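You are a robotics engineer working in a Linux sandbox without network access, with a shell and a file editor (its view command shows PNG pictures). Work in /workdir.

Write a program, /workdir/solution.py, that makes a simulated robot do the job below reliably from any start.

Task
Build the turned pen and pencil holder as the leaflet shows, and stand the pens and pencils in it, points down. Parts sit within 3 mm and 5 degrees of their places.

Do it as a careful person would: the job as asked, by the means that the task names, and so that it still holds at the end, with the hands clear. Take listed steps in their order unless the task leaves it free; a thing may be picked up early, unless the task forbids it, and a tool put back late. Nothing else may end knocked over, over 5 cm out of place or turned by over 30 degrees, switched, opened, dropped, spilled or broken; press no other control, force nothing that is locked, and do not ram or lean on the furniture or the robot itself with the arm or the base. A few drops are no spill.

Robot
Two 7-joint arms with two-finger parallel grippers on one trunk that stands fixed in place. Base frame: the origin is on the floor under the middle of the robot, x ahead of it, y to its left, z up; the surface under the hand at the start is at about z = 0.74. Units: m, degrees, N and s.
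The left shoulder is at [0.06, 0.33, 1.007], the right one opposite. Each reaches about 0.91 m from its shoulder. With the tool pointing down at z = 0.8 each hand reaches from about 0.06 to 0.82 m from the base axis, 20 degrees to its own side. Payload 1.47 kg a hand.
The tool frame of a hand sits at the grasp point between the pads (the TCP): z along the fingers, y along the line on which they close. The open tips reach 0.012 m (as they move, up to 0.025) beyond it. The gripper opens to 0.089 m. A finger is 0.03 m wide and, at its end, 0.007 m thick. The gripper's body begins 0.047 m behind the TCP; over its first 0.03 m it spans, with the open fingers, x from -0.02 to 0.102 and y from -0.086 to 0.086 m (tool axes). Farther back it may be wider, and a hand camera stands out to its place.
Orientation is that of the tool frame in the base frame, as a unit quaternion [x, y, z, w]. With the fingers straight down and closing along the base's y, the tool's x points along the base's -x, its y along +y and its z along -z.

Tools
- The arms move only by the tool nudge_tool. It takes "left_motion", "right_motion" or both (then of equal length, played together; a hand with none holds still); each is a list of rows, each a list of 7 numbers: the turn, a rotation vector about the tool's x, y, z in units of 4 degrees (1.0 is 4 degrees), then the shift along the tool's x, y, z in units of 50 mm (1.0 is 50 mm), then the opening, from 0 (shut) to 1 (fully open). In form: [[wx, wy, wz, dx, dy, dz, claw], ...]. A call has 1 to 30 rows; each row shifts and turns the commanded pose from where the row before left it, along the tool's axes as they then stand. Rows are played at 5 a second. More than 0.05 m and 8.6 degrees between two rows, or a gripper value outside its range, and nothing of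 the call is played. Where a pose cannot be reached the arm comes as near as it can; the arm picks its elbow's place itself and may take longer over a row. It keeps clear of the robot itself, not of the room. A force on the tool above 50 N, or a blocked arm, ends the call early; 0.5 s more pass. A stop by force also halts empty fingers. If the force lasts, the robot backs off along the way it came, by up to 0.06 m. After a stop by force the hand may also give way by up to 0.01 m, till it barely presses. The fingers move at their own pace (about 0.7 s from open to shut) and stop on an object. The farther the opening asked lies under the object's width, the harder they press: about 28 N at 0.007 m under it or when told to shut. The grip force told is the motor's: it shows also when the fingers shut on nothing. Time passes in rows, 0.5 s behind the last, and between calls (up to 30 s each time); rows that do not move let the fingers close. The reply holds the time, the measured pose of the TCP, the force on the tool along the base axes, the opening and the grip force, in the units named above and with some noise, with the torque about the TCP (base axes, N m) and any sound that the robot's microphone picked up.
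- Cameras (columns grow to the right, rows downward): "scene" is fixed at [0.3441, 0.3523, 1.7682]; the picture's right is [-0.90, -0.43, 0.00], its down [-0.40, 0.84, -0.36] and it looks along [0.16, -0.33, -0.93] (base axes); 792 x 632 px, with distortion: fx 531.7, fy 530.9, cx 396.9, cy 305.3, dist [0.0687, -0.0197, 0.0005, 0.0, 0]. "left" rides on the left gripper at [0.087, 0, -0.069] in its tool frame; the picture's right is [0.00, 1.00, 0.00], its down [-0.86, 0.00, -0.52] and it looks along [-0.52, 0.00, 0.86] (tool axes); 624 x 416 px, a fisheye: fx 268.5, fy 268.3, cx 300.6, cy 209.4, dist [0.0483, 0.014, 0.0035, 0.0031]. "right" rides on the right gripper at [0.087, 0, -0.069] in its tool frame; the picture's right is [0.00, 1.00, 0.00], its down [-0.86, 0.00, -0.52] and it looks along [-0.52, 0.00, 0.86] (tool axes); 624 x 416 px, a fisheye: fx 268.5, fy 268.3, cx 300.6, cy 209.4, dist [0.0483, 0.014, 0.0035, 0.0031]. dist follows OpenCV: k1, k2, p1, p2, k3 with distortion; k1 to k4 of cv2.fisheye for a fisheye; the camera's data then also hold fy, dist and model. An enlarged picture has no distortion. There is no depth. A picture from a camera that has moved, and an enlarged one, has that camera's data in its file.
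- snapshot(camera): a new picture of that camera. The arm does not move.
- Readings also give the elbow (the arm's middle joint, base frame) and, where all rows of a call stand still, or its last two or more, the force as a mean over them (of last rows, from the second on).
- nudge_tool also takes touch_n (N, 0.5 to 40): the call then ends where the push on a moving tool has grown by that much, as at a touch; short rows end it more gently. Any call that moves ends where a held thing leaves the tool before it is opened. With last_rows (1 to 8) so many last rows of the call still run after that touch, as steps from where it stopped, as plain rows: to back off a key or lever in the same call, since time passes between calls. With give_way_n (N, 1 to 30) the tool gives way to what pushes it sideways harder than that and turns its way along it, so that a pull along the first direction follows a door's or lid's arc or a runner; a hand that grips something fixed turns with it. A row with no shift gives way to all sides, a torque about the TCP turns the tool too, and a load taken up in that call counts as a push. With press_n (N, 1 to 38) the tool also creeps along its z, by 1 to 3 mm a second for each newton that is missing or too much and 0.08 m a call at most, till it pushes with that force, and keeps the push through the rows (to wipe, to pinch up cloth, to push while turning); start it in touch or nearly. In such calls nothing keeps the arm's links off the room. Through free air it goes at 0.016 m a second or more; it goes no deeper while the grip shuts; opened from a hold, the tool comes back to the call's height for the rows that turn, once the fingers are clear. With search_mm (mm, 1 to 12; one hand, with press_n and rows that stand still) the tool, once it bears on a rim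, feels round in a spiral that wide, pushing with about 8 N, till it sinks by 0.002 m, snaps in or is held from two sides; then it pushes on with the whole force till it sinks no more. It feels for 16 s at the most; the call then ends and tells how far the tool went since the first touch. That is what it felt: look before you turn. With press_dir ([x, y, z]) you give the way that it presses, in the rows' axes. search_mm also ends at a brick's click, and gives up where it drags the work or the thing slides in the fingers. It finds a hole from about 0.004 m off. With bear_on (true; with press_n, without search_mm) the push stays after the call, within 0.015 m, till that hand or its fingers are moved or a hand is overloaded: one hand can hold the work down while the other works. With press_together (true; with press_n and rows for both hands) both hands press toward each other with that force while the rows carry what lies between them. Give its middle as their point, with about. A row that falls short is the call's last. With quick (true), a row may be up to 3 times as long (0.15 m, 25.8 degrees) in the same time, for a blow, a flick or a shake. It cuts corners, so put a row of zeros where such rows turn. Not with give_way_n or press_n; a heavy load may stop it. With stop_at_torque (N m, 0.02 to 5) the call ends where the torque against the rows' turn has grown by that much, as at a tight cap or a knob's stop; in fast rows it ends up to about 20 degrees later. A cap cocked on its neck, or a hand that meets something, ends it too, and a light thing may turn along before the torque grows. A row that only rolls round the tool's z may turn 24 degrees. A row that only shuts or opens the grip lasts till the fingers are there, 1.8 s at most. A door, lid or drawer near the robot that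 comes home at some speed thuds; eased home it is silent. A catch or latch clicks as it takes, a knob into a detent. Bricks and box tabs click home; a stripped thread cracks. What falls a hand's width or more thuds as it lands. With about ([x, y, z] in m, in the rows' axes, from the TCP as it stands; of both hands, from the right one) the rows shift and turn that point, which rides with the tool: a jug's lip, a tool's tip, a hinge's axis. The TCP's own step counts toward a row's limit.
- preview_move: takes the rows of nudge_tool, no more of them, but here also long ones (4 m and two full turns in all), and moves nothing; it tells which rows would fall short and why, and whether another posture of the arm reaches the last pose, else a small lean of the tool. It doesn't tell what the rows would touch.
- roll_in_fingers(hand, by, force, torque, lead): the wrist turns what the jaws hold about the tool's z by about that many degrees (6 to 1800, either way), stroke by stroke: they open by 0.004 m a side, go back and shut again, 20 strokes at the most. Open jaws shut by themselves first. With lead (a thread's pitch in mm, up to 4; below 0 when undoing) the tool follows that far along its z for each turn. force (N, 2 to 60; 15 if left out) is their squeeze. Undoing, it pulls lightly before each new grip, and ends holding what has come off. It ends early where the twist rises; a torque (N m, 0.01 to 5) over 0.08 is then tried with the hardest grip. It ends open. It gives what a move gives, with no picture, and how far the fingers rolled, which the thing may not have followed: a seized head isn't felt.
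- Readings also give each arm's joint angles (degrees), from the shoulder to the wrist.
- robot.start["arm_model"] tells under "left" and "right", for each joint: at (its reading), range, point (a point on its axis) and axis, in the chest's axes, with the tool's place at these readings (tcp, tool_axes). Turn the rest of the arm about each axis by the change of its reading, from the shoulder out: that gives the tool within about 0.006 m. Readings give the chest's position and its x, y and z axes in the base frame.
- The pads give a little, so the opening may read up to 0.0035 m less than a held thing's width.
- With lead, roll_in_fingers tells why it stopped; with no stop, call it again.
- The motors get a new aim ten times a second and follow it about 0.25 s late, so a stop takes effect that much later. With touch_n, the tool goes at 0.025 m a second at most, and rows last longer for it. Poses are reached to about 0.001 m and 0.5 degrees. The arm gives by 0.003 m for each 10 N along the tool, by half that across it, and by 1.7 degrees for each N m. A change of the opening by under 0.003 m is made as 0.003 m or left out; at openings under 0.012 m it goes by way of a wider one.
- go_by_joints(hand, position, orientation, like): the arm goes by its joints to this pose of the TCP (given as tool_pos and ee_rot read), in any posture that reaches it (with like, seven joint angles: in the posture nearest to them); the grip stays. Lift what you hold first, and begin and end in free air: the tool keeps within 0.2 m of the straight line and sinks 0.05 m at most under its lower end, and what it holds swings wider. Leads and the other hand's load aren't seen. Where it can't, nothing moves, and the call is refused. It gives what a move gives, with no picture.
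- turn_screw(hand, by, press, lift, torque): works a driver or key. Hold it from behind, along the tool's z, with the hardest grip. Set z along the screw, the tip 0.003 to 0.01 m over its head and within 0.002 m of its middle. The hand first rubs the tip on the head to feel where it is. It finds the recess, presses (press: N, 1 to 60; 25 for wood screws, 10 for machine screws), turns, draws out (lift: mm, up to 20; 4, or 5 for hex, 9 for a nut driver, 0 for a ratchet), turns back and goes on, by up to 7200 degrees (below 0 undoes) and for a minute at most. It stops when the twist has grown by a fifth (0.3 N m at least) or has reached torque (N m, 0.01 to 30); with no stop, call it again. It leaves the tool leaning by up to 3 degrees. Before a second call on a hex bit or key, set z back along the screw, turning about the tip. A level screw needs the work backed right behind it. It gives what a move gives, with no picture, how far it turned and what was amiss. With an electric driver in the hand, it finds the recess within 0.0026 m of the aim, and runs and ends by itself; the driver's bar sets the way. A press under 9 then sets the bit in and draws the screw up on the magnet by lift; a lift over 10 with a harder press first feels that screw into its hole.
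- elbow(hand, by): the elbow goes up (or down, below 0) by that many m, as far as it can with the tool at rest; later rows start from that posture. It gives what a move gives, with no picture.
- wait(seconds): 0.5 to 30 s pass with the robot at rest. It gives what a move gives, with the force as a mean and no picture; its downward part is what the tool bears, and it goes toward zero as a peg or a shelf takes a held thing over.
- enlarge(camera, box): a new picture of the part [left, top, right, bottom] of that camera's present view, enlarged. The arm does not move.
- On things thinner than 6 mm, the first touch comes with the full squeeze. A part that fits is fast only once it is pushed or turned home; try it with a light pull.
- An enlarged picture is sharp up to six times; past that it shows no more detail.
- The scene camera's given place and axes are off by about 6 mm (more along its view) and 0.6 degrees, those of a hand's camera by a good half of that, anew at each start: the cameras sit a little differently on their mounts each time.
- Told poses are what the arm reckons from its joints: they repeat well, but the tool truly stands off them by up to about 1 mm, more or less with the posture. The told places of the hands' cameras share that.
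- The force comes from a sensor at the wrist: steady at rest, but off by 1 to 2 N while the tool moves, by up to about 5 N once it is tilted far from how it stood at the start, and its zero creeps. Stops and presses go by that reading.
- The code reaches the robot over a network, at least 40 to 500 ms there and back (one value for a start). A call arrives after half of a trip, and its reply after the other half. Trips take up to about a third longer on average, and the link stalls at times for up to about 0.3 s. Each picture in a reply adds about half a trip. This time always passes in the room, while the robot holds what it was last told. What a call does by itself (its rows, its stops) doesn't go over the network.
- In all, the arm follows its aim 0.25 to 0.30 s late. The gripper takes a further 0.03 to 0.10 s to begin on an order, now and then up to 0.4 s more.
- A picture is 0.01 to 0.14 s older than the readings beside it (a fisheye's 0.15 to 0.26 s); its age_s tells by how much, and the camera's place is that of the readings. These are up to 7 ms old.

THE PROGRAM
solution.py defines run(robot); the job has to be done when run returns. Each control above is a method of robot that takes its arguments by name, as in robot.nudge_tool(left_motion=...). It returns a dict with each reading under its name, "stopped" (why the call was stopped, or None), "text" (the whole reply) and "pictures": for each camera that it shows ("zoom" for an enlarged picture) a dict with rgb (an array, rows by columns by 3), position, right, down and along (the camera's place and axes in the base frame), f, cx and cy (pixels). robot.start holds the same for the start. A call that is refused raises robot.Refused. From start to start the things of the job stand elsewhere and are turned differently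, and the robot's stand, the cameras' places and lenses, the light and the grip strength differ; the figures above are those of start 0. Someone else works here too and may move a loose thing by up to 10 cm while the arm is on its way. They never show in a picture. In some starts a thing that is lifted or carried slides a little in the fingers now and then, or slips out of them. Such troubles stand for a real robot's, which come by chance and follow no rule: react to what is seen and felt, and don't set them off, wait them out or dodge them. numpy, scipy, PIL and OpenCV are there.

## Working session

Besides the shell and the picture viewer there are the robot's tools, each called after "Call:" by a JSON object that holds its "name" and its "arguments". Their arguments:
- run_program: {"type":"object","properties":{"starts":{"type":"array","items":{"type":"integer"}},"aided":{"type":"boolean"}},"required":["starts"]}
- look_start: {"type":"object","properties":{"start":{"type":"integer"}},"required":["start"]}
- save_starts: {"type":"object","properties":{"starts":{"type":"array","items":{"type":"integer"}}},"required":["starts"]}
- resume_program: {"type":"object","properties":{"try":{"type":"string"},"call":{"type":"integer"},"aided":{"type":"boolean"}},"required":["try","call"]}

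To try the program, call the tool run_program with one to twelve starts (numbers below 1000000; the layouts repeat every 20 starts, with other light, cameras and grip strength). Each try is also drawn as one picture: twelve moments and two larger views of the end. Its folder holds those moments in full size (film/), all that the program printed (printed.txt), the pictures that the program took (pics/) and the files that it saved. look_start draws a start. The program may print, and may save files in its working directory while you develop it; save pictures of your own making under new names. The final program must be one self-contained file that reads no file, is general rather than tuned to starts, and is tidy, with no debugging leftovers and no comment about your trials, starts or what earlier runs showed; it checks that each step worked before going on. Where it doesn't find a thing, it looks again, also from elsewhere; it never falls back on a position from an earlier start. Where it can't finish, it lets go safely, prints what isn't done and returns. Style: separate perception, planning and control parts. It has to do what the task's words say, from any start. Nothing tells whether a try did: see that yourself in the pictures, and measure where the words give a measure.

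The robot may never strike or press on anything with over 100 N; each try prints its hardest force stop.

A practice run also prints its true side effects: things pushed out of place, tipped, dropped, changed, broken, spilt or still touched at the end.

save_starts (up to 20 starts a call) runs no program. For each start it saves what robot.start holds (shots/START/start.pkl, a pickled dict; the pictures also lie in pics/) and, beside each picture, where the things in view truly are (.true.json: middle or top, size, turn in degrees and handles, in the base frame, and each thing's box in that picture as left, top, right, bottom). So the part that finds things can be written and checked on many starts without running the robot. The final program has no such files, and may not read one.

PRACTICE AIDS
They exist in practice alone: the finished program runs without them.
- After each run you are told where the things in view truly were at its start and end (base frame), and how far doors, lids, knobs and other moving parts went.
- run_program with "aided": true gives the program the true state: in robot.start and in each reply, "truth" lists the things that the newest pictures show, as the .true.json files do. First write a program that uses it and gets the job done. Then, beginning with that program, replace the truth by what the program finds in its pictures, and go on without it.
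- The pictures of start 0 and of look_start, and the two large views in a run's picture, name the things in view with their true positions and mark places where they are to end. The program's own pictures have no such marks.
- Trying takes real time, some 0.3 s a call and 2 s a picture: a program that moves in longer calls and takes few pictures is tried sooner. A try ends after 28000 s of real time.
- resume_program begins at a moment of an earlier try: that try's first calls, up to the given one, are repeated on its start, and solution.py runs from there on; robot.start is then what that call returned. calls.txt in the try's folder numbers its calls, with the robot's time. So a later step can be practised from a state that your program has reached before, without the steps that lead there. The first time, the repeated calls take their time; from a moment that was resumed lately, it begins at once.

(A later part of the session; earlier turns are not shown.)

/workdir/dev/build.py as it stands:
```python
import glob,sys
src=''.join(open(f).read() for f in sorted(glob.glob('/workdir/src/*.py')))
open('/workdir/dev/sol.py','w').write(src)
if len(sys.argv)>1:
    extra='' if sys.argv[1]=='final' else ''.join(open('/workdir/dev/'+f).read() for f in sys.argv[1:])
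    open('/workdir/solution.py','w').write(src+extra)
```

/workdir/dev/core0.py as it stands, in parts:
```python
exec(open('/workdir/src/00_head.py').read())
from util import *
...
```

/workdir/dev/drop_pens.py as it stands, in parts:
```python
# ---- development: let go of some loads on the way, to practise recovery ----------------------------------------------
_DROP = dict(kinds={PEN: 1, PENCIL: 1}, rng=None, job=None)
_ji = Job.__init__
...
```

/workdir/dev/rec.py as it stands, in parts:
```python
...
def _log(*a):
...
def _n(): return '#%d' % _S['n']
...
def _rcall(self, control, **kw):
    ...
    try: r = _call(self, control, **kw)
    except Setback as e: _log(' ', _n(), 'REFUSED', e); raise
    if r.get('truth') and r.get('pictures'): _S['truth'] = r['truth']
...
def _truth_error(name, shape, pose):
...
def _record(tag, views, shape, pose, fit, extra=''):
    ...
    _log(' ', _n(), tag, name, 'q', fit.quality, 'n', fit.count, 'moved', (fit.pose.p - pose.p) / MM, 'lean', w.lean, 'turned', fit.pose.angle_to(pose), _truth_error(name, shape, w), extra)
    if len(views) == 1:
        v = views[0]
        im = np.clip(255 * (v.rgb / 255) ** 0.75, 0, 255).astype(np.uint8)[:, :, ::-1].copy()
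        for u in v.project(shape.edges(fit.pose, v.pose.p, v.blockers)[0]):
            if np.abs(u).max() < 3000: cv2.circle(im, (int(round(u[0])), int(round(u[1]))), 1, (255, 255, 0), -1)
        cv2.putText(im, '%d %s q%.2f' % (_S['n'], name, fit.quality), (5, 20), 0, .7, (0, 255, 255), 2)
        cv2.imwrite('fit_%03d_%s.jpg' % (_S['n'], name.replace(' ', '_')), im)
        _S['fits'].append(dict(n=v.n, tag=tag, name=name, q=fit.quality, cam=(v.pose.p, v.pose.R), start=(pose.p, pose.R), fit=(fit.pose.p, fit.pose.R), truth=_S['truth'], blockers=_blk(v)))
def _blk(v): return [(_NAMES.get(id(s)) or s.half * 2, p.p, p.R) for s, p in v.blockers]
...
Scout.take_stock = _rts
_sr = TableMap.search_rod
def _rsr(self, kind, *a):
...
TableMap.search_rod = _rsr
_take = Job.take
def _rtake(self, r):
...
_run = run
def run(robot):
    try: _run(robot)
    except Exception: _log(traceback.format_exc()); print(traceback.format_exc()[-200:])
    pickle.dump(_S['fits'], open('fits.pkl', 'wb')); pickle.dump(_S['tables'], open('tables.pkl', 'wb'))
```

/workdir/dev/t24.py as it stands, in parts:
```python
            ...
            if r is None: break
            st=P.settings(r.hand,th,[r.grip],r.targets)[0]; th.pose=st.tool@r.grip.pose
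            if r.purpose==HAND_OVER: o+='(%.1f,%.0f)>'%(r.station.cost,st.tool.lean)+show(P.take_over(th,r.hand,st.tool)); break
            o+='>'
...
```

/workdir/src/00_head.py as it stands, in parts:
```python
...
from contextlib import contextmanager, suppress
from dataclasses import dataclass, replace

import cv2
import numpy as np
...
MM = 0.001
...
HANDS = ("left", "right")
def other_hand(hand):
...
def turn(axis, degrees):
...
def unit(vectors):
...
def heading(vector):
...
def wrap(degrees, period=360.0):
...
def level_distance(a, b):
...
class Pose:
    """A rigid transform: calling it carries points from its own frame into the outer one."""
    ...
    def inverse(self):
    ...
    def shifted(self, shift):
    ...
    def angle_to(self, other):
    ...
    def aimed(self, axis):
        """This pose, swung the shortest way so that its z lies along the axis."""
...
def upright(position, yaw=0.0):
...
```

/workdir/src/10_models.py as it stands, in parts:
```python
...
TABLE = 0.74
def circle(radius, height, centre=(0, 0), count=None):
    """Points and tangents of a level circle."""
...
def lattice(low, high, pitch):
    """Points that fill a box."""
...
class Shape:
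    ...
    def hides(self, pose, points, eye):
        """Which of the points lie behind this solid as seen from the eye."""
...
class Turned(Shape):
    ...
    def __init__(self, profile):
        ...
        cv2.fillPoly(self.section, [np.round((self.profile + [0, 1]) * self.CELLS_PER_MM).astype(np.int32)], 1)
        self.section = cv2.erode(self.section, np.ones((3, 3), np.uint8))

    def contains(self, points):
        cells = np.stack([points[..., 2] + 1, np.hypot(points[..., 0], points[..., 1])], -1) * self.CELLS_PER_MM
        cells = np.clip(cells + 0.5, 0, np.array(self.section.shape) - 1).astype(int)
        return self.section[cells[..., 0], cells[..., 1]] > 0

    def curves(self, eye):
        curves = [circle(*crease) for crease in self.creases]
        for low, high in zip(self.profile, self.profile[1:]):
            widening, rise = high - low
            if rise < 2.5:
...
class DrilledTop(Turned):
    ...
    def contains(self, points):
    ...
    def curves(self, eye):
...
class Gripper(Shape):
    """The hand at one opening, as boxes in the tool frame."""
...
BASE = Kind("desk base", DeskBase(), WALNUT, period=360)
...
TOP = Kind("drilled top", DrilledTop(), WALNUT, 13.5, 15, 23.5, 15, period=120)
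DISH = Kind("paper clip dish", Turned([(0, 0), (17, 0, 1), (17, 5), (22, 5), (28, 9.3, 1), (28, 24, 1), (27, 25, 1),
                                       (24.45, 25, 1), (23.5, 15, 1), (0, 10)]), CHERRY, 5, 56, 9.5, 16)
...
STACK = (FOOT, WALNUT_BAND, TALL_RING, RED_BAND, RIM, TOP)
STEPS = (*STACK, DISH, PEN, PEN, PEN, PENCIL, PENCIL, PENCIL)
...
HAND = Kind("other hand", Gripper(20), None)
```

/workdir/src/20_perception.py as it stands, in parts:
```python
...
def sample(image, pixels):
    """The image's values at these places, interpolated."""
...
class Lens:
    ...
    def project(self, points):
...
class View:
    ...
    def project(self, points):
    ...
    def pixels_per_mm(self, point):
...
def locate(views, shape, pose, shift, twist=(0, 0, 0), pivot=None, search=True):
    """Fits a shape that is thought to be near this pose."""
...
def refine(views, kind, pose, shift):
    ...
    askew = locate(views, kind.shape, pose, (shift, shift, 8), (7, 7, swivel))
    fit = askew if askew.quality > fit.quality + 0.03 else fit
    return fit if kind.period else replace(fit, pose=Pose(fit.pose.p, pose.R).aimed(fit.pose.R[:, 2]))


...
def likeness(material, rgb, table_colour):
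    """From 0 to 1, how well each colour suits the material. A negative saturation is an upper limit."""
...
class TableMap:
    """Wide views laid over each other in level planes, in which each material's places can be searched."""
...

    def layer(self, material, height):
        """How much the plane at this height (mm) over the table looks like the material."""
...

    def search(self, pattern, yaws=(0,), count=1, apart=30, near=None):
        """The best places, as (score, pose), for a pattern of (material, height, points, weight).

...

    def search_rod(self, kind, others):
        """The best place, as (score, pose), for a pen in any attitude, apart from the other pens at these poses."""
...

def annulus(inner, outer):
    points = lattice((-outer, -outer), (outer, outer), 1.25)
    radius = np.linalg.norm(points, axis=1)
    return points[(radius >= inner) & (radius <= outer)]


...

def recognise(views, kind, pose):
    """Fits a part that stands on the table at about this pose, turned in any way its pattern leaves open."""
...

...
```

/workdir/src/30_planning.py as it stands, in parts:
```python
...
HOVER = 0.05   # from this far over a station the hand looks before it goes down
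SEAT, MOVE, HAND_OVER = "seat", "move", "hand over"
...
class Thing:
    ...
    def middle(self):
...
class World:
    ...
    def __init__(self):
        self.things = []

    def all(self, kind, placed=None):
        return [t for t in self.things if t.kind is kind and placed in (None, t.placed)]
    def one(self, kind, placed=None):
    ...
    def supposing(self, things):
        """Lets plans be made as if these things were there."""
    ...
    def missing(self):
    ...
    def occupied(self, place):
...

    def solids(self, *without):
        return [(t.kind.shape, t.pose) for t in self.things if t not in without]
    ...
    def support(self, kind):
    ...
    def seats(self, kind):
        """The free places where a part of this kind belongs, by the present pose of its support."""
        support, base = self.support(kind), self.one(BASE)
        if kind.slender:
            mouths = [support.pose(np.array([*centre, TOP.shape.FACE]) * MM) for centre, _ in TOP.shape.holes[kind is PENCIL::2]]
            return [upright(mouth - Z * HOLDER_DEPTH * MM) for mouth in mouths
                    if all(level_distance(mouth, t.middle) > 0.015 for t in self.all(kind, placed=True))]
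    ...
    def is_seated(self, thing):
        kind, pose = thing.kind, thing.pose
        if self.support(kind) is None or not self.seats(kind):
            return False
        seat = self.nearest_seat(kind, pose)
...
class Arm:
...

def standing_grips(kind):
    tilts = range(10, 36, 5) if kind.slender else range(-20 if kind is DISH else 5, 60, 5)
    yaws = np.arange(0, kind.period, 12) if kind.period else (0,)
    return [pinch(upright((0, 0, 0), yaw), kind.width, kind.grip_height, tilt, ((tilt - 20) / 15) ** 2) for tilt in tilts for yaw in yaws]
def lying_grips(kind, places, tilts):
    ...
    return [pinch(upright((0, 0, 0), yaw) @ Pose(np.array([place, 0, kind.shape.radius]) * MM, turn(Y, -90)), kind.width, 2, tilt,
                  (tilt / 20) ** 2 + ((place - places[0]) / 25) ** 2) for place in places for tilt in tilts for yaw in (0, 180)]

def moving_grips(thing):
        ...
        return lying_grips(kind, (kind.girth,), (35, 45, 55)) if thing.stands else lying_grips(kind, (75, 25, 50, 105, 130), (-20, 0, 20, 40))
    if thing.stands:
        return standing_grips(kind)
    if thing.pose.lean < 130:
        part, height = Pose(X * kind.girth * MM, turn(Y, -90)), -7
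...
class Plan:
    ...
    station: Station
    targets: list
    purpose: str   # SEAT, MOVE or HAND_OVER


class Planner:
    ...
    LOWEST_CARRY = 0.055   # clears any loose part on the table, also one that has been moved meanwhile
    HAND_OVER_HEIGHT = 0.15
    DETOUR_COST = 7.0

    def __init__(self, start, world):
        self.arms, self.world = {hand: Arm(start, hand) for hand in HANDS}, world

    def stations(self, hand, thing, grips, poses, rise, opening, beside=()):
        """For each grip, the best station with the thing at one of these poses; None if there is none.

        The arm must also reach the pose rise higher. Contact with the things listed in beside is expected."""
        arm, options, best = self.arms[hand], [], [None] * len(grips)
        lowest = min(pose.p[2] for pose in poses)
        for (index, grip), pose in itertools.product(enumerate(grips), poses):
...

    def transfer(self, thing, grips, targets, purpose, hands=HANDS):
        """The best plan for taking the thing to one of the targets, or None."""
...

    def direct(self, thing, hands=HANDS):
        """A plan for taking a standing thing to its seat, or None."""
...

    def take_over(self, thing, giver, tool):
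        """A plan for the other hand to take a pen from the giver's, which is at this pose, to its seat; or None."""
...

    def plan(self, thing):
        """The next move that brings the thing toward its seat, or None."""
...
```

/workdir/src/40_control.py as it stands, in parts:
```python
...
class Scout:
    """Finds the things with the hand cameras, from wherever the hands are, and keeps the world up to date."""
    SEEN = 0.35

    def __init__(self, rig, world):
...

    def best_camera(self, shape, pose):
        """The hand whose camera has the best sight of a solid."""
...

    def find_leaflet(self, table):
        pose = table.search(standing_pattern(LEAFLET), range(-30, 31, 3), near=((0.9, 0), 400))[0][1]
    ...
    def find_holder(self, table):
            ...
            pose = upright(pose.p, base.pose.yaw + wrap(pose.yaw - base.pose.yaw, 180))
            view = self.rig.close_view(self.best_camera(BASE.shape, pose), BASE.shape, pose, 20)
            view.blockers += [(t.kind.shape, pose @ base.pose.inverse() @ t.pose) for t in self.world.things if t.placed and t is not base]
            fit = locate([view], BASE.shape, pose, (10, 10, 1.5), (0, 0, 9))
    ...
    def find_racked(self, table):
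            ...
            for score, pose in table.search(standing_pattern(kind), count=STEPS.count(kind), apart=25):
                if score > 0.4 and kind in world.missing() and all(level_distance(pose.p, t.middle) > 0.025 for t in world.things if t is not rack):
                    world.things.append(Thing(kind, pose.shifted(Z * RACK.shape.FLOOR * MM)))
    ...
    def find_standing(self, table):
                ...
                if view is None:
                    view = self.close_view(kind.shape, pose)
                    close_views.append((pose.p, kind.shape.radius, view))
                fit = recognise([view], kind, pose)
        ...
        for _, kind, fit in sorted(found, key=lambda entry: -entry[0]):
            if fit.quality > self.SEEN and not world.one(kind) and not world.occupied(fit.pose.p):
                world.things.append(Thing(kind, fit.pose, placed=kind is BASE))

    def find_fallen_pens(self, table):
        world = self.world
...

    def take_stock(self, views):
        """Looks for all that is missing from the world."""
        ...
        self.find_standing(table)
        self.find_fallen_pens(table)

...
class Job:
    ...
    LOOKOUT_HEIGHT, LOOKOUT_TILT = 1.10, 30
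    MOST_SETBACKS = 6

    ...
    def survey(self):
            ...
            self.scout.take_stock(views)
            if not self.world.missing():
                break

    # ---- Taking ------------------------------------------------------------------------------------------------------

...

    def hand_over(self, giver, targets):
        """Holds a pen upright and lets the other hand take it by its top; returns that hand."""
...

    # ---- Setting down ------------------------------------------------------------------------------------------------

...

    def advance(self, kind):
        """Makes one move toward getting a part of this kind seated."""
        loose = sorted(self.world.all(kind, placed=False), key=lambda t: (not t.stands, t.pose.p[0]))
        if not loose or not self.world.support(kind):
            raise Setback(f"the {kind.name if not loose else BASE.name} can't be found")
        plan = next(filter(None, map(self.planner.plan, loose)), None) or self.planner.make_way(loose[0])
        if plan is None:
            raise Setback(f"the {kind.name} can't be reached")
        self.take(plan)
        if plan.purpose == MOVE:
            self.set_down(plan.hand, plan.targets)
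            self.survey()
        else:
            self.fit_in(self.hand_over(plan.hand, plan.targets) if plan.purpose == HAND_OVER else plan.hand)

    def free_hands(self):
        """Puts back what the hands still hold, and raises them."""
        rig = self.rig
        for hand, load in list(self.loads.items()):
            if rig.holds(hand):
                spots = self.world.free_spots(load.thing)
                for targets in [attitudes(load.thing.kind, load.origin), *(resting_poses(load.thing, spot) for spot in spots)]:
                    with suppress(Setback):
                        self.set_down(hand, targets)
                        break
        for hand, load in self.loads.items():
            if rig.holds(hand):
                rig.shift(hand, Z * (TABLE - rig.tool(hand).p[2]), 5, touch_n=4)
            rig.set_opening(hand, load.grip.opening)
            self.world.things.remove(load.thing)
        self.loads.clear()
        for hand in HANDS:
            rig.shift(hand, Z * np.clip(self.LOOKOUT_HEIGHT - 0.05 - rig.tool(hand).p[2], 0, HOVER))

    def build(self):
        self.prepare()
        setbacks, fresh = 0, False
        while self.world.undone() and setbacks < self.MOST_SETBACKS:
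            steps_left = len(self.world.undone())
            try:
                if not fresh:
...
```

```bash
cd /workdir && cp -r src dev/src_v2 && python3 - <<'E'
import re
def sub(path, old, new):
    s=open(path).read(); assert s.count(old)==1,(path,old[:60],s.count(old)); open(path,'w').write(s.replace(old,new))
def between(path, a, b, new):
    s=open(path).read(); i=s.index(a); j=s.index(b,i) if b else len(s); open(path,'w').write(s[:i]+new+s[j:])
M,P,L,C='src/10_models.py','src/20_perception.py','src/30_planning.py','src/40_control.py'

# ---- models
sub(M,'''        self.section = cv2.erode(self.section, np.ones((3, 3), np.uint8))
''','''        self.section = cv2.erode(self.section, np.ones((3, 3), np.uint8))

    @cached_property
    def body(self):
        """A few points spread through the solid: along the axis of a thin one, else round its outer part."""
        if self.radius < 10:
            return np.linspace(0.1, 0.9, 12)[:, None] * Z * self.height
        cloud = lattice((-self.radius, -self.radius, 2), (self.radius, self.radius, self.height - 2), 3)
        cloud = cloud[self.contains(cloud) & (np.hypot(cloud[:, 0], cloud[:, 1]) > 0.7 * self.radius)]
        return cloud[np.argsort(np.arctan2(cloud[:, 1], cloud[:, 0]))][::len(cloud) // 36]
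''')
sub('src/00_head.py','from dataclasses import dataclass, replace\n','from dataclasses import dataclass, replace\nfrom functools import cached_property\n')

# ---- perception
between(P,'    def search_rod(self','\n\ndef annulus','''    def unexplained(self, material, solids):
        """For each view, the material's likeness and a mask, both cleared where one of the solids has that colour."""
        images = []
        for view, mask, image in zip(self.views, self.masks, self.likenesses(material)):
            mask = mask.copy()
            for shape, pose in solids:
                points = np.concatenate([points for points, _ in shape.curves(Z)])
                hull = cv2.convexHull(view.project(pose(np.r_[points, points * [1, 1, 0]] * MM)).astype(np.int32))
                covered = cv2.fillConvexPoly(np.zeros(mask.shape, np.uint8), hull, 1)
                cv2.polylines(covered, [hull], True, 1, int(10 * view.pixels_per_mm(pose.p)) + 1)
                if image[covered > 0].sum() > 0.12 * covered.sum():
                    mask[covered > 0] = 0
            images.append(np.dstack([image * mask, mask]))
        return images

    def search_fallen(self, kind, solids):
        """The best place, as (score, pose), for a part in any attitude, apart from these solids: a random search."""
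        shape, rng, images = kind.shape, np.random.default_rng(0), self.unexplained(kind.material, solids)
        centre = Z * shape.body[:, 2].mean()
        around = np.r_[shape.body + 16 * Y, shape.body - 16 * Y] if kind.slender else circle(shape.radius + 13, centre[2], count=16)[0]

        def colour(points):
            total = sum(sample(image, view.project(points)) for view, image in zip(self.views, images))
            return total[..., 0] / (total[..., 1] + 0.5)

        def placed(points, middles, axes):
            level = unit(np.cross(Z, axes))
            return middles[:, None] + (points - centre) * MM @ np.stack([np.cross(level, axes), level, axes], 1)

        def ranked(middles, axes):
            downward = np.c_[np.hypot(axes[:, 0], axes[:, 1]), -axes[:, 2]]
            resting = TABLE + (downward @ (shape.profile - centre[1:]).T).max(1) * MM
            middles = np.c_[middles[:, :2], np.maximum(middles[:, 2], resting)]
            inside, outside = (colour(placed(points, middles, axes)).mean(1) for points in (shape.body, around))
            scores = inside - outside - 1.5 * (middles[:, 2] - resting)
            best = np.argsort(-scores)[:40]
            return scores[best], middles[best], axes[best]

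        cells = np.concatenate([self.plane(height).reshape(-1, 3) for height in (5, 25, 60, 110)])
        weights = (colour(cells).astype(float) + 1e-3) ** 3
        seeds = cells[rng.choice(len(cells), 9000, p=weights / weights.sum())]
        axes = unit(rng.normal(size=seeds.shape) * (1, 1, 0.3 if kind.slender else 2))
        offsets = placed(shape.body, 0 * seeds, axes)[np.arange(len(seeds)), rng.integers(len(shape.body), size=len(seeds))]
        scores, middles, axes = ranked(seeds - offsets, axes)
        for step in (0.01, 0.007, 0.005, 0.003, 0.002, 0.001):
            noise = rng.normal(size=(2, 1600, 3)) * step * (np.arange(1600) % 40 > 0)[:, None]
            scores, middles, axes = ranked(np.repeat(middles, 40, 0) + noise[0], unit(np.repeat(axes, 40, 0) + noise[1] / (shape.extent * MM)))
        pose = Pose().aimed(axes[0])
        return float(scores[0]), pose.shifted(middles[0] - pose(centre * MM))
''')
between(P,'    def layer(self','    def search(self','''    def plane(self, height):
        return np.dstack([self.grid, np.full(self.CELLS, TABLE + height * MM)])

    def likenesses(self, material):
        if material not in self.images:
            self.images[material] = [likeness(material, v.rgb, c) for v, c in zip(self.views, self.table_colours)]
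        return self.images[material]

    def layer(self, material, height):
        """How much the plane at this height (mm) over the table looks like the material."""
        if height not in self.planes:
            points, self.planes[height] = self.plane(height), []
            for view, mask in zip(self.views, self.masks):
                pixels = view.project(points).astype(np.float32)
                steepness = np.maximum(unit(view.pose.p - points)[..., 2], 0).astype(np.float32)
                self.planes[height].append((pixels, sample(mask, pixels) * steepness ** 2))
        plane = self.planes[height]
        total = sum(sample(image, pixels) * weight for image, (pixels, weight) in zip(self.likenesses(material), plane))
        return total / (sum(weight for _, weight in plane) + 0.05)

''')
between(P,'def recognise(views',None,'''def upside_down(shape, pose):
    return pose @ Pose(Z * 2 * shape.body[:, 2].mean() * MM, turn(X, 180))


def recognise(views, kind, pose):
    """Fits a part that rests flat at about this pose, turned in any way its pattern leaves open."""
    yaws = {BASE: (0, 180), TOP: range(0, 120, 15)}.get(kind, (0,))
    starts = [pose @ upright((0, 0, 0), yaw) for yaw in yaws]
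    if not kind.period:
        starts.append(pose @ Pose(Z * kind.shape.height * MM, turn(X, 180)))
    fits = [locate(views, kind.shape, start, (8, 8, 1.5), (0, 0, 9 if kind.period else 0)) for start in starts]
    return max(fits, key=lambda fit: fit.quality)


def recognise_fallen(views, kind, pose):
    """Fits a part that is at about this pose or the other way up."""
    shape, twist = kind.shape, 6 if kind.slender else 12
    if kind.slender:
        variants = [Pose(Z * along * MM) for along in (-16, -8, 0, 8)]
    else:
        variants = [upright((0, 0, 0), yaw) for yaw in range(0, 120, 20 if kind.period else 60)]
    fits = [locate(views, shape, start @ variant, 7, twist) for start in (pose, upside_down(shape, pose)) for variant in variants]
    fits.sort(key=lambda fit: -fit.quality)
    return max(fits[:1] + [locate(views, shape, fit.pose, 4, twist / 2) for fit in fits[:3]], key=lambda fit: fit.quality)
''')
sub(P,'''    fit = askew if askew.quality > fit.quality + 0.03 else fit
    return fit if kind.period else replace(fit, pose=Pose(fit.pose.p, pose.R).aimed(fit.pose.R[:, 2]))
''','''    fit = askew if askew.quality > fit.quality + 0.03 else fit
    return fit if kind.period else replace(fit, pose=Pose(fit.pose.p, pose.R).aimed(fit.pose.R[:, 2]))
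''')

# ---- planning
sub(L,'''    def solids(self, *without):''','''    def has_room(self, kind, pose):
        points = pose(kind.shape.body * MM)
        return all(shape.contains(place.inverse()(points) / MM).mean() < 0.35 for shape, place in self.solids())

    def solids(self, *without):''')
sub(L,'''                  (tilt / 20) ** 2 + ((place - places[0]) / 25) ** 2) for place''','''                  (tilt / 20) ** 2 + ((place - places[0]) / 25) ** 2 + yaw / 90) for place''')
sub(L,'''def standing_grips(kind):
    tilts = range(10, 36, 5) if kind.slender else range(-20 if kind is DISH else 5, 60, 5)
''','''def standing_grips(kind, least_tilt=5):
    tilts = range(10, 36, 5) if kind.slender else range(-20 if kind is DISH else least_tilt, 60, 5)
''')
sub(L,'''    if thing.stands:
        return standing_grips(kind)
''','''    if thing.stands:
        return standing_grips(kind, least_tilt=-25)
''')
sub(L,'''    HAND_OVER_HEIGHT = 0.15
    DETOUR_COST = 7.0
''','''    MEETING_POINT, DRAW_BACK = (0.48, 0.0), 0.1   # of the hands, when one passes a pen to the other
    DETOUR_COST = 7.0
''')
sub(L,'''        self.arms, self.world = {hand: Arm(start, hand) for hand in HANDS}, world
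''','''        self.arms, self.world = {hand: Arm(start, hand) for hand in HANDS}, world
        self.failed = []   # plans that went wrong

    def dislike(self, hand, tool):
        """The cost of trying again what has gone wrong before."""
        return sum(6 * np.exp(-(np.linalg.norm(tool.p - plan.station.tool.p) / 0.03) ** 2 - (tool.angle_to(plan.station.tool) / 20) ** 2)
                   for plan in self.failed if plan.hand == hand)
''')
between(L,'    def transfer(self','    def direct(self','''    def takings(self, hand, thing, grips):
        """The grips with which this hand can take the thing, as (cost, grip, station)."""
        kind, shoulder = thing.kind, self.arms[hand].shoulder
        if level_distance(thing.middle, shoulder) > 0.97:
            return []
        on_holder = kind in STACK[1:] and thing.pose.p[2] > TABLE + 0.03 and self.world.support(kind)
        rise = max(self.rise(thing, thing.pose), self.LOWEST_CARRY + 0.015)
        stations = self.stations(hand, thing, grips, attitudes(kind, thing.pose), rise, grips[0].opening, [on_holder])
        across = max(0, -np.sign(shoulder[1]) * thing.middle[1] - 0.1) / 0.1
        return [(grip.cost + station.cost + across ** 2 + self.dislike(hand, station.tool), grip, station)
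                for grip, station in zip(grips, stations) if station]

    def transfer(self, thing, grips, targets, purpose, hands=HANDS):
        """The best plan for taking the thing to one of the targets, or None."""
        plans = []
        for hand in hands:
            takings = self.takings(hand, thing, grips)
            settings = self.settings(hand, thing, [grip for _, grip, _ in takings], targets) if takings else []
            plans += [Plan(cost + setting.cost, thing, hand, grip, station, purpose, targets)
                      for (cost, grip, station), setting in zip(takings, settings) if setting]
        return min(plans, key=lambda plan: plan.cost, default=None)

''')
sub(L,'''    targets: list
    purpose: str   # SEAT, MOVE or HAND_OVER
''','''    purpose: str   # SEAT, MOVE or HAND_OVER
    targets: list = ()
''')
between(L,'    def take_over(self','    def plan(self','''    def offering(self, hand, thing, grip):
        """The tool pose at which this hand holds a pen upright from its own side, clear of all other things; or None."""
        arm, spheres, gripper = self.arms[hand], self.world.spheres(thing), Gripper(grip.release)
        swing = -95 * np.sign(arm.shoulder[1]) - heading(grip.pose.R[2])
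        for height in np.arange(0.12, 0.36, 0.04):
            tool = upright((*self.MEETING_POINT, TABLE + height), swing) @ grip.pose.inverse()
            tools = [tool @ Pose(-Z * back) for back in np.linspace(0, self.DRAW_BACK, 3)]
            strain, links = arm.strain(tools)
            gaps = [clearance(tool, gripper, spheres, (thing.kind.shape, grip.pose)) for tool in tools]
            if strain.max() < 5 and min(*gaps, *(link_clearance(points, spheres) for points in links)) > 30:
                return tool
        return None

    def take_over(self, thing, giver, tool):
        """A plan for the other hand to take a pen from the giver's, which is at this pose, to its seat; or None."""
        with self.world.supposing(self.world.things + [Thing(HAND, tool)]):
            return self.direct(thing, [other_hand(giver)])

    def hand_over(self, thing):
        """A plan for picking up a fallen pen and holding it upright for the other hand, or None."""
        grips = lying_grips(thing.kind, (50, 30, 75), (-20, 0, 20, 40))
        plans = [Plan(cost, thing, hand, grip, station, HAND_OVER) for hand in HANDS for cost, grip, station in self.takings(hand, thing, grips)]
        for plan in sorted(plans, key=lambda plan: plan.cost):
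            tool = self.offering(plan.hand, thing, plan.grip)
            if tool:
                held = Thing(thing.kind, tool @ plan.grip.pose)
                with self.world.supposing([held if t is thing else t for t in self.world.things]):
                    if self.take_over(held, plan.hand, tool):
                        return plan
        return None

''')

# ---- control
between(C,'    def best_camera(self','    def find_leaflet','''    def sight(self, hand, shape, pose):
        """From 0 to 1, how good a sight this hand's camera has of a solid."""
        points = pose(np.concatenate([circle(shape.radius, z, count=12)[0] for z in (shape.height / 2, shape.height)]) * MM)
        eye, lens = self.rig.eye(hand), self.rig.lenses[hand]
        pixels = lens.project(eye.inverse()(points))
        seen = ((pixels > 0) & (pixels < lens.size * [1, 0.88])).all(1)
        for solid, place in [(Gripper(self.rig.opening(hand)), self.rig.tool(hand)), *self.world.solids()]:
            seen &= ~solid.hides(place, points, eye.p) | (level_distance(place.p, pose.p) < 0.02)
        return seen.mean() * unit(eye.p - pose.p)[2]

    def close_views(self, shape, pose, both=False):
        """Enlarged views of a solid by the camera that sees it best and, if wanted and of use, by the other one."""
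        sights = {hand: self.sight(hand, shape, pose) for hand in HANDS}
        best = max(sights, key=sights.get)
        hands = [hand for hand in HANDS if hand == best or (both and sights[hand] > 0.6 * sights[best])]
        return [self.rig.close_view(hand, shape, pose, 20, self.world.solids()) for hand in hands]

''')
sub(C,'''            view = self.rig.close_view(self.best_camera(BASE.shape, pose), BASE.shape, pose, 20)
            view.blockers += [''','''            view, = self.close_views(BASE.shape, pose)
            view.blockers[1:] = [''')
sub(C,'if score > 0.4 and kind in world.missing()','if score > 0.6 and kind in world.missing()')
sub(C,'''                    view = self.close_view(kind.shape, pose)
''','''                    view, = self.close_views(kind.shape, pose)
''')
sub(C,'''            if fit.quality > self.SEEN and not world.one(kind) and not world.occupied(fit.pose.p):''','''            if fit.quality > (self.SEEN if kind is BASE else self.SURE) and not world.one(kind) and not world.occupied(fit.pose.p):''')
sub(C,'    SEEN = 0.35\n','    SEEN, SURE = 0.35, 0.48   # qualities of a fit\n')
between(C,'    def find_fallen_pens','    def take_stock','''    def admit(self, kind, pose, least_quality):
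        """Takes a part into the world if a close look shows it at about this pose."""
        fit = recognise_fallen(self.close_views(kind.shape, pose, both=True), kind, pose)
        if fit.quality < least_quality or not self.world.has_room(kind, fit.pose):
            return False
        thing = Thing(kind, fit.pose)
        thing.placed = self.world.is_seated(thing)
        self.world.things.append(thing)
        return True

    def find_fallen(self, table):
        """Finds the missing parts however they lie, also on their seats."""
        world = self.world
        for kind in dict.fromkeys(STEPS):
            rejected = []
            while kind in world.missing() and len(rejected) < 2:
                score, pose = table.search_fallen(kind, world.solids() + rejected)
                if score < 0.25:
                    break
                if not self.admit(kind, pose, max(self.SEEN, 0.9 - score)):
                    rejected.append((kind.shape, pose))
            for seat in world.seats(kind):
                if kind in world.missing():
                    self.admit(kind, seat, self.SURE)

''')
sub(C,'self.find_fallen_pens(table)','self.find_fallen(table)')
sub(L,'''        support, base = self.support(kind), self.one(BASE)
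''','''        support, base = self.support(kind), self.one(BASE)
        if support is None:
            return []
''')
sub(L,'''        if self.support(kind) is None or not self.seats(kind):
''','''        if not self.seats(kind):
''')
between(C,'    def hand_over(self, giver','    # ---- Setting down','''    def hand_over(self, giver):
        """Holds a pen upright and lets the other hand take it by its top; returns that hand."""
        rig, world, load = self.rig, self.world, self.loads[giver]
        offering = self.planner.offering(giver, load.thing, load.grip)
        if offering is None:
            raise Setback(f"the {load.thing.kind.name} can't be held up")
        self.travel(giver, offering)
        load.thing.pose = rig.tool(giver) @ load.grip.pose
        plan = self.planner.take_over(load.thing, giver, rig.tool(giver))
        if plan is None:
            raise Setback(f"the other hand can't take the {load.thing.kind.name}")
        with world.supposing(world.things + [Thing(HAND, rig.tool(giver))]):
            self.grasp(plan)
        self.release(giver)
        self.expect(giver, rig.shift(giver, -Planner.DRAW_BACK * rig.tool(giver).R[:, 2], 20), "when drawing back")
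        self.park(giver)
        return plan.hand

''')
between(C,'    def advance(self','\n\ndef run(robot)','''    def advance(self, kind):
        """Makes one move toward getting a part of this kind seated."""
        loose = sorted(self.world.all(kind, placed=False), key=lambda t: (not t.stands, t.pose.p[0]))
        if not loose:
            raise Setback(f"the {kind.name} can't be found")
        plan = next(filter(None, map(self.planner.plan, loose)), None) or self.planner.make_way(loose[0])
        if plan is None:
            raise Setback(f"the {kind.name} can't be reached")
        self.planner.failed.append(plan)
        self.take(plan)
        if plan.purpose == MOVE:
            self.set_down(plan.hand, plan.targets)
            self.world.current = False
        else:
            self.fit_in(self.hand_over(plan.hand) if plan.purpose == HAND_OVER else plan.hand)
        self.planner.failed.pop()

    def put_back(self, hand):
        """Sets the load down where it came from or on a free spot; failing that, right below the hand."""
        rig, load = self.rig, self.loads[hand]
        spots = [resting_poses(load.thing, spot) for spot in self.world.free_spots(load.thing)]
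        for targets in [attitudes(load.thing.kind, load.origin), *spots]:
            with suppress(Setback):
                self.park(other_hand(hand))
                return self.set_down(hand, targets)
            if not rig.holds(hand):
                return None
        rig.shift(hand, Z * (TABLE - rig.tool(hand).p[2]), 5, touch_n=4)
        return self.release(hand)

    def free_hands(self):
        """Gets both hands empty and away from the things."""
        rig = self.rig
        if len(self.loads) == 2 and all(map(rig.holds, HANDS)):
            self.release(next(iter(self.loads)))
        for hand in sorted(HANDS, key=lambda hand: hand in self.loads and rig.holds(hand)):
            if hand in self.loads and rig.holds(hand):
                self.put_back(hand)
            if hand in self.loads:
                self.world.things.remove(self.loads.pop(hand).thing)
            rig.set_opening(hand, min(max(rig.opening(hand), rig.asked_opening[hand]) + 10, Gripper.FULL_OPENING))
            rig.shift(hand, Z * np.clip(self.LOOKOUT_HEIGHT - rig.tool(hand).p[2], 0, HOVER))

    def work_on(self, kind):
        """Seats the parts of this kind, as far as that can be done."""
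        world, attempts = self.world, 0
        while kind in world.undone() and attempts < self.MOST_ATTEMPTS:
            steps_left = len(world.undone())
            try:
                if not world.current:
                    self.survey()
                if kind in world.undone() and not world.support(kind):
                    return
                if kind in world.undone():
                    self.advance(kind)
            except Setback as setback:
                print(f"Setback: {setback}.")
                world.current = False
                with suppress(Setback):
                    self.free_hands()
            attempts = 0 if len(world.undone()) < steps_left else attempts + 1

    def build(self):
        self.prepare()
        for kind in dict.fromkeys(STEPS):
            self.work_on(kind)
        for hand in HANDS:
            with suppress(Setback):
                self.park(hand)
        undone = ", ".join(kind.name for kind in self.world.undone())
        print(f"Not in place: {undone}." if undone else "The holder is built and the pens and pencils stand in it.")
''')
sub(C,'MOST_SETBACKS = 6','MOST_ATTEMPTS = 10')
sub(C,'''            if not self.world.missing():
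                break
''','''            if not self.world.missing():
                break
        self.world.current = True
''')
sub(L,'''        self.things = []

    def all(''','''        self.things, self.current = [], False   # not current: some may have moved since they were looked for

    def all(''')

R='dev/rec.py'
sub(R,"except Setback as e: _log(' ', _n(), 'REFUSED', e); raise","except Setback as e: _S['n'] -= 1; _log(' ', _n(), 'REFUSED', e); raise")
between(R,'_sr = TableMap.search_rod','_take = Job.take','''_sr = TableMap.search_fallen
def _rsr(self, kind, *a):
    score, pose = _sr(self, kind, *a); _log(' ', _n(), 'fallen', kind.name, score, np.round(pose(kind.shape.middle * MM), 3).tolist(), 'lean', pose.lean, _truth_error(kind.name, kind.shape, pose)); return score, pose
TableMap.search_fallen = _rsr
''')
sub(R,'''    if len(views) == 1:
        v = views[0]
''','''    for v in views if len(views) <= 2 else ():
''')
sub(R,"(_S['n'], name, fit.quality), (5, 20)","(v.n, name, fit.quality), (5, 20)")
sub(R,"'fit_%03d_%s.jpg' % (_S['n'],","'fit_%03d_%s.jpg' % (v.n,")
sub(R,"_S['fits'].append(dict(n=v.n,","_S['fits'].append(dict(n=v.n, at=_S['n'],")
sub(R,'''    pickle.dump(_S['fits']''','''    T = robot.snapshot(camera='scene').get('truth')
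    if T:
        B = [t for t in T if t['name'] == 'desk base']
        if B:
            b = upright(B[0]['centre'], B[0]['yaw']); o = []
            for k in (*STACK, DISH):
                for t in T:
                    if t['name'] == k.name: d = b.inverse()(t['centre']) / MM - X * (52 if k is DISH else -38); o.append('%s %.1f/%.0f' % (k.name[:4], np.hypot(*d[:2]), d[2]) + (' t%d' % t['tilt'] if t['tilt'] else '') + (' y%.0f' % wrap(t['yaw'] - b.yaw, 120) if k is TOP else ''))
            o += ['%s%.0f/%d' % (t['name'][0], (t['centre'][2] - b.p[2]) / MM, t['tilt']) for t in T if t['name'] in ('turned pen', 'green pencil')]
            _log('END', *o)
    pickle.dump(_S['fits']''')
E
python3 dev/build.py; sed -i "s/st=P.settings(r.hand,th,\[r.grip\],r.targets)\[0\]; th.pose=st.tool@r.grip.pose/tool=P.offering(r.hand,th,r.grip) if r.purpose==HAND_OVER else P.settings(r.hand,th,[r.grip],r.targets)[0].tool; th.pose=tool@r.grip.pose/; s/(r.station.cost,st.tool.lean)+show(P.take_over(th,r.hand,st.tool))/(tool.p[2],tool.R[2,0]*100)+show(P.take_over(th,r.hand,tool))/; s/'(%.1f,%.0f)>'/'(%.2f,%.0f)>'/" dev/t24.py; python3 dev/t24.py 1 0 2 4 6 9 14 17
```

```text
0 None HANDr0/1.6(0.91,-100)>l25/1.5 HANDr0/2.7(0.91,-100)>l25/1.5 None HANDr20/6.9(0.89,94)>l25/1.5 HANDr0/0.4(0.91,-100)>l20/0.0 25s
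2 MOVEr20/9.5>HANDl0/1.4(0.95,-100)>r15/0.9 HANDl0/3.7(0.93,100)>r20/1.3 HANDr0/0.4(0.95,-100)>l20/1.2 HANDl20/4.7(1.01,94)>r20/1.9 HANDr0/2.7(0.93,-100)>l20/1.2 MOVEr0/7.3>HANDl0/1.4(0.95,-100)>r20/0.4 24s
4 HANDr0/2.7(0.93,100)>l35/4.2 HANDr20/4.6(0.91,94)>l35/7.9 HANDr0/1.1(0.93,-100)>l25/3.1 HANDr20/6.4(0.99,94)>l25/7.6 HANDr0/4.2(0.93,100)>l20/1.6 HANDr20/7.6(0.94,94)>l30/3.3 36s
6 HANDr0/2.1(1.03,100)>l20/0.0 HANDr0/2.0(0.91,100)>l20/1.2 HANDr0/2.2(0.91,100)>l20/1.1 MOVEl0/14.4>HANDr0/1.6(0.95,-100)>l20/1.1 HANDl0/0.9(0.91,-100)>r25/1.8 HANDr20/3.8(1.03,-94)>l20/0.0 22s
9 HANDr0/2.5(0.95,100)>l10/1.9 None HANDr20/5.5(0.99,-94)>l30/2.3 HANDr20/1.6(0.99,-94)>l25/2.5 HANDr0/2.1(0.99,100)>l25/1.6 None 32s
14 HANDl0/2.7(0.91,-100)>r25/2.4 HANDl0/0.1(0.91,-100)>r25/1.3 HANDr20/1.5(0.91,-94)>l20/1.6 HANDr20/1.4(0.91,-94)>l20/1.6 HANDl0/2.3(0.91,-100)>r25/1.3 HANDl0/1.0(0.93,-100)>r35/2.7 17s
17 HANDl20/11.0(1.01,94)>r20/0.2 HANDl20/3.1(0.91,-94)>r20/1.4 HANDl0/2.4(0.91,100)>r20/1.4 HANDl20/5.4(0.94,-94)>r20/1.4 MOVEr0/5.0>HANDl0/1.2(0.91,-100)>r20/1.4 HANDl0/2.7(0.91,-100)>r20/0.2 42s
```

```bash
cd /workdir && sed -i 's/kinds={PEN: 1, PENCIL: 1}/kinds={k: 1 for k in STEPS}/' dev/drop_pens.py && mv dev/drop_pens.py dev/drop.py && python3 dev/build.py rec.py drop.py && cat > dev/tr.sh <<'E'
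#!/bin/bash
# usage: tr.sh RUNPREFIX  -> condensed trace
for d in /workdir/runs/$1*; do echo "== $(basename $d)"; grep -E "SETBACK|DROPPED|REFUSED|left the tool|UNSEATED|fallen|END|Error|File|PLAN.*(move|hand over)|missing \['" $d/trace.txt | sed -E 's/ moved \[[^]]*\]//; s/ turned [0-9.]+//; s/recognise_fallen/rf/; s/STOPPED.*left the tool.*/SLIP/; s/TRUTH //' | cut -c1-${2:-150}; done
E
chmod +x dev/tr.sh
```

```text
(no output)
```

Call:
{"name": "run_program", "arguments": {"starts": [40,42,43], "aided": true}}

```text
start 40: the program ran to its end; ended at 1343 s after 1025 calls; force stops 0; side effects: none; picture: runs/016_start40/film.png
truly, at the start (base frame, m): desk base middle [0.594, -0.001, 0.75], turned -93.0 degrees; cup foot middle [0.575, 0.192, 0.76], turned 80.0 degrees; walnut band middle [0.702, 0.379, 0.748], turned 139.0 degrees; tall maple ring middle [0.717, 0.221, 0.757], turned -96.0 degrees; red band middle [0.433, 0.389, 0.748], turned 44.0 degrees; grooved cup rim middle [0.406, 0.056, 0.751], turned 76.0 degrees; drilled top middle [0.504, -0.203, 0.76], turned -49.0 degrees; paper clip dish middle [0.733, -0.133, 0.752], turned -149.0 degrees; turned pen middle [0.623, -0.256, 0.819], turned 89.0 degrees; green pencil middle [0.661, -0.255, 0.826], turned 89.0 degrees; turned pen middle [0.702, -0.257, 0.819], turned 89.0 degrees; green pencil middle [0.742, -0.256, 0.826], turned 89.0 degrees; turned pen middle [0.782, -0.259, 0.819], turned 89.0 degrees; green pencil middle [0.821, -0.259, 0.826], turned 89.0 degrees; drying block middle [0.723, -0.257, 0.765], turned -91.0 degrees; star knob middle [0.515, -0.465, 0.752], turned 90.0 degrees
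truly, at the end (base frame, m): desk base middle [0.594, -0.001, 0.75], turned -93.0 degrees; cup foot middle [0.596, 0.037, 0.773], turned 66.0 degrees; walnut band middle [0.597, 0.037, 0.797], turned 109.0 degrees; tall maple ring middle [0.597, 0.037, 0.817], turned -116.0 degrees; red band middle [0.597, 0.037, 0.838], turned -2.0 degrees; grooved cup rim middle [0.597, 0.038, 0.852], turned 65.0 degrees; drilled top middle [0.597, 0.038, 0.869], turned 33.0 degrees; paper clip dish middle [0.591, -0.052, 0.767], turned -108.0 degrees; turned pen middle [0.598, 0.016, 0.842], turned 109.0 degrees; green pencil middle [0.58, 0.026, 0.85], turned 131.0 degrees; turned pen middle [0.578, 0.047, 0.842], turned 7.0 degrees; green pencil middle [0.616, 0.028, 0.85], turned 108.0 degrees; turned pen middle [0.614, 0.049, 0.842], turned 103.0 degrees; green pencil middle [0.596, 0.059, 0.85], turned 118.0 degrees; star knob middle [0.515, -0.465, 0.752], turned 90.0 degrees; steel collar middle [0.515, -0.555, 0.745], turned 90.0 degrees
Setback: the cup foot has slipped out of the fingers.
Setback: the red band has slipped out of the fingers.
Setback: the drilled top has slipped out of the fingers.
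Setback: the paper clip dish has slipped out of the fingers.
Setback: the pen has slipped out of the fingers.
Setback: the pen can't be reached.
Setback: the pen can't be reached.
Setback: the pencil has slipped out of the fingers.
Setback: the pencil doesn't sit right.
The holder is built and the pens and pencils stand in it.

start 42: the program ran to its end; ended at 1884 s after 1343 calls; force stops 0; side effects: none; picture: runs/016_start42/film.png
truly, at the start (base frame, m): desk base middle [0.548, 0.022, 0.75], turned -178.0 degrees; cup foot middle [0.804, 0.398, 0.76], turned -35.0 degrees; walnut band middle [0.73, 0.269, 0.748], turned -49.0 degrees; tall maple ring middle [0.602, 0.16, 0.757], turned 80.0 degrees; red band middle [0.444, 0.184, 0.748], turned -162.0 degrees; grooved cup rim middle [0.754, 0.078, 0.751], turned -65.0 degrees; drilled top middle [0.742, -0.101, 0.76], turned 43.0 degrees; paper clip dish middle [0.701, -0.298, 0.752], turned -172.0 degrees; turned pen middle [0.556, -0.208, 0.819], turned 91.0 degrees; green pencil middle [0.595, -0.206, 0.826], turned 91.0 degrees; turned pen middle [0.635, -0.206, 0.819], turned 91.0 degrees; green pencil middle [0.675, -0.203, 0.826], turned 91.0 degrees; turned pen middle [0.715, -0.204, 0.819], turned 91.0 degrees; green pencil middle [0.755, -0.203, 0.826], turned 91.0 degrees; drying block middle [0.656, -0.205, 0.765], turned -89.0 degrees; star knob middle [0.565, -0.415, 0.752], turned 90.0 degrees
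truly, at the end (base frame, m): desk base middle [0.549, 0.022, 0.75], turned -178.0 degrees; cup foot middle [0.587, 0.023, 0.773], turned -86.0 degrees; walnut band middle [0.587, 0.023, 0.797], turned -112.0 degrees; tall maple ring middle [0.988, 0.387, 0.78], turned 22.0 degrees; red band middle [0.444, 0.184, 0.748], turned -162.0 degrees; grooved cup rim middle [0.754, 0.078, 0.751], turned -65.0 degrees; drilled top middle [0.742, -0.101, 0.76], turned 43.0 degrees; paper clip dish middle [0.497, 0.02, 0.767], turned -106.0 degrees; turned pen middle [0.556, -0.208, 0.819], turned 91.0 degrees; green pencil middle [0.595, -0.206, 0.826], turned 91.0 degrees; turned pen middle [0.635, -0.206, 0.819], turned 91.0 degrees; green pencil middle [0.675, -0.203, 0.826], turned 91.0 degrees; turned pen middle [0.715, -0.204, 0.819], turned 91.0 degrees; green pencil middle [0.755, -0.203, 0.826], turned 91.0 degrees; star knob middle [0.565, -0.415, 0.752], turned 90.0 degrees; steel collar middle [0.565, -0.505, 0.745], turned 90.0 degrees
Setback: the cup foot has slipped out of the fingers.
Setback: the cup foot can't be found.
Setback: the cup foot can't be found.
Setback: the walnut band has slipped out of the fingers.
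Setback: the tall maple ring has slipped out of the fingers.
Setback: the tall maple ring can't be found.
Setback: the tall maple ring can't be found.
Setback: the tall maple ring can't be found.
Setback: the tall maple ring can't be found.
Setback: the tall maple ring can't be found.
Setback: the tall maple ring can't be found.
Setback: the tall maple ring can't be found.
Setback: the tall maple ring can't be found.
Setback: the tall maple ring can't be found.
Setback: the paper clip dish has slipped out of the fingers.
Not in place: tall maple ring, red band, grooved cup rim, drilled top, pen, pen, pen, pencil, pencil, pencil.

start 43: the program ran to its end; ended at 1209 s after 795 calls; force stops 0; side effects: none; picture: runs/016_start43/film.png
truly, at the start (base frame, m): desk base middle [0.648, -0.031, 0.75], turned -87.0 degrees; cup foot middle [0.455, 0.026, 0.76], turned 85.0 degrees; walnut band middle [0.783, 0.354, 0.748], turned 29.0 degrees; tall maple ring middle [0.769, -0.08, 0.757], turned 89.0 degrees; red band middle [0.445, 0.34, 0.748], turned -4.0 degrees; grooved cup rim middle [0.618, 0.229, 0.751], turned -86.0 degrees; drilled top middle [0.449, -0.311, 0.76], turned 159.0 degrees; paper clip dish middle [0.574, -0.194, 0.752], turned 177.0 degrees; turned pen middle [0.584, -0.305, 0.819], turned 98.0 degrees; green pencil middle [0.622, -0.298, 0.826], turned 98.0 degrees; turned pen middle [0.662, -0.293, 0.819], turned 98.0 degrees; green pencil middle [0.702, -0.286, 0.826], turned 98.0 degrees; turned pen middle [0.741, -0.283, 0.819], turned 98.0 degrees; green pencil middle [0.781, -0.277, 0.826], turned 98.0 degrees; star knob middle [0.565, -0.465, 0.752], turned 90.0 degrees; drying block middle [0.683,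 -0.29, 0.765], turned -82.0 degrees
truly, at the end (base frame, m): desk base middle [0.648, -0.031, 0.75], turned -87.0 degrees; cup foot middle [0.646, 0.007, 0.773], turned 78.0 degrees; walnut band middle [0.646, 0.008, 0.797], turned 4.0 degrees; tall maple ring middle [0.73, -0.046, 0.769], turned 26.0 degrees; red band middle [0.445, 0.34, 0.748], turned -4.0 degrees; grooved cup rim middle [0.618, 0.229, 0.751], turned -86.0 degrees; drilled top middle [0.449, -0.311, 0.76], turned 159.0 degrees; paper clip dish middle [0.651, -0.083, 0.767], turned 178.0 degrees; turned pen middle [0.584, -0.305, 0.819], turned 98.0 degrees; green pencil middle [0.622, -0.298, 0.826], turned 98.0 degrees; turned pen middle [0.662, -0.293, 0.819], turned 98.0 degrees; green pencil middle [0.702, -0.286, 0.826], turned 98.0 degrees; turned pen middle [0.741, -0.283, 0.819], turned 98.0 degrees; green pencil middle [0.781, -0.277, 0.826], turned 98.0 degrees; star knob middle [0.565, -0.465, 0.752], turned 90.0 degrees; steel collar middle [0.565, -0.555, 0.745], turned 90.0 degrees
Setback: the tall maple ring has slipped out of the fingers.
Setback: the tall maple ring can't be found.
Setback: the tall maple ring can't be found.
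Setback: the tall maple ring can't be found.
Setback: the tall maple ring can't be found.
Setback: the tall maple ring can't be found.
Setback: the tall maple ring can't be found.
Setback: the tall maple ring can't be found.
Setback: the tall maple ring can't be found.
Setback: the tall maple ring can't be found.
Setback: the paper clip dish has slipped out of the fingers.
Not in place: tall maple ring, red band, grooved cup rim, drilled top, pen, pen, pen, pencil, pencil, pencil.
```

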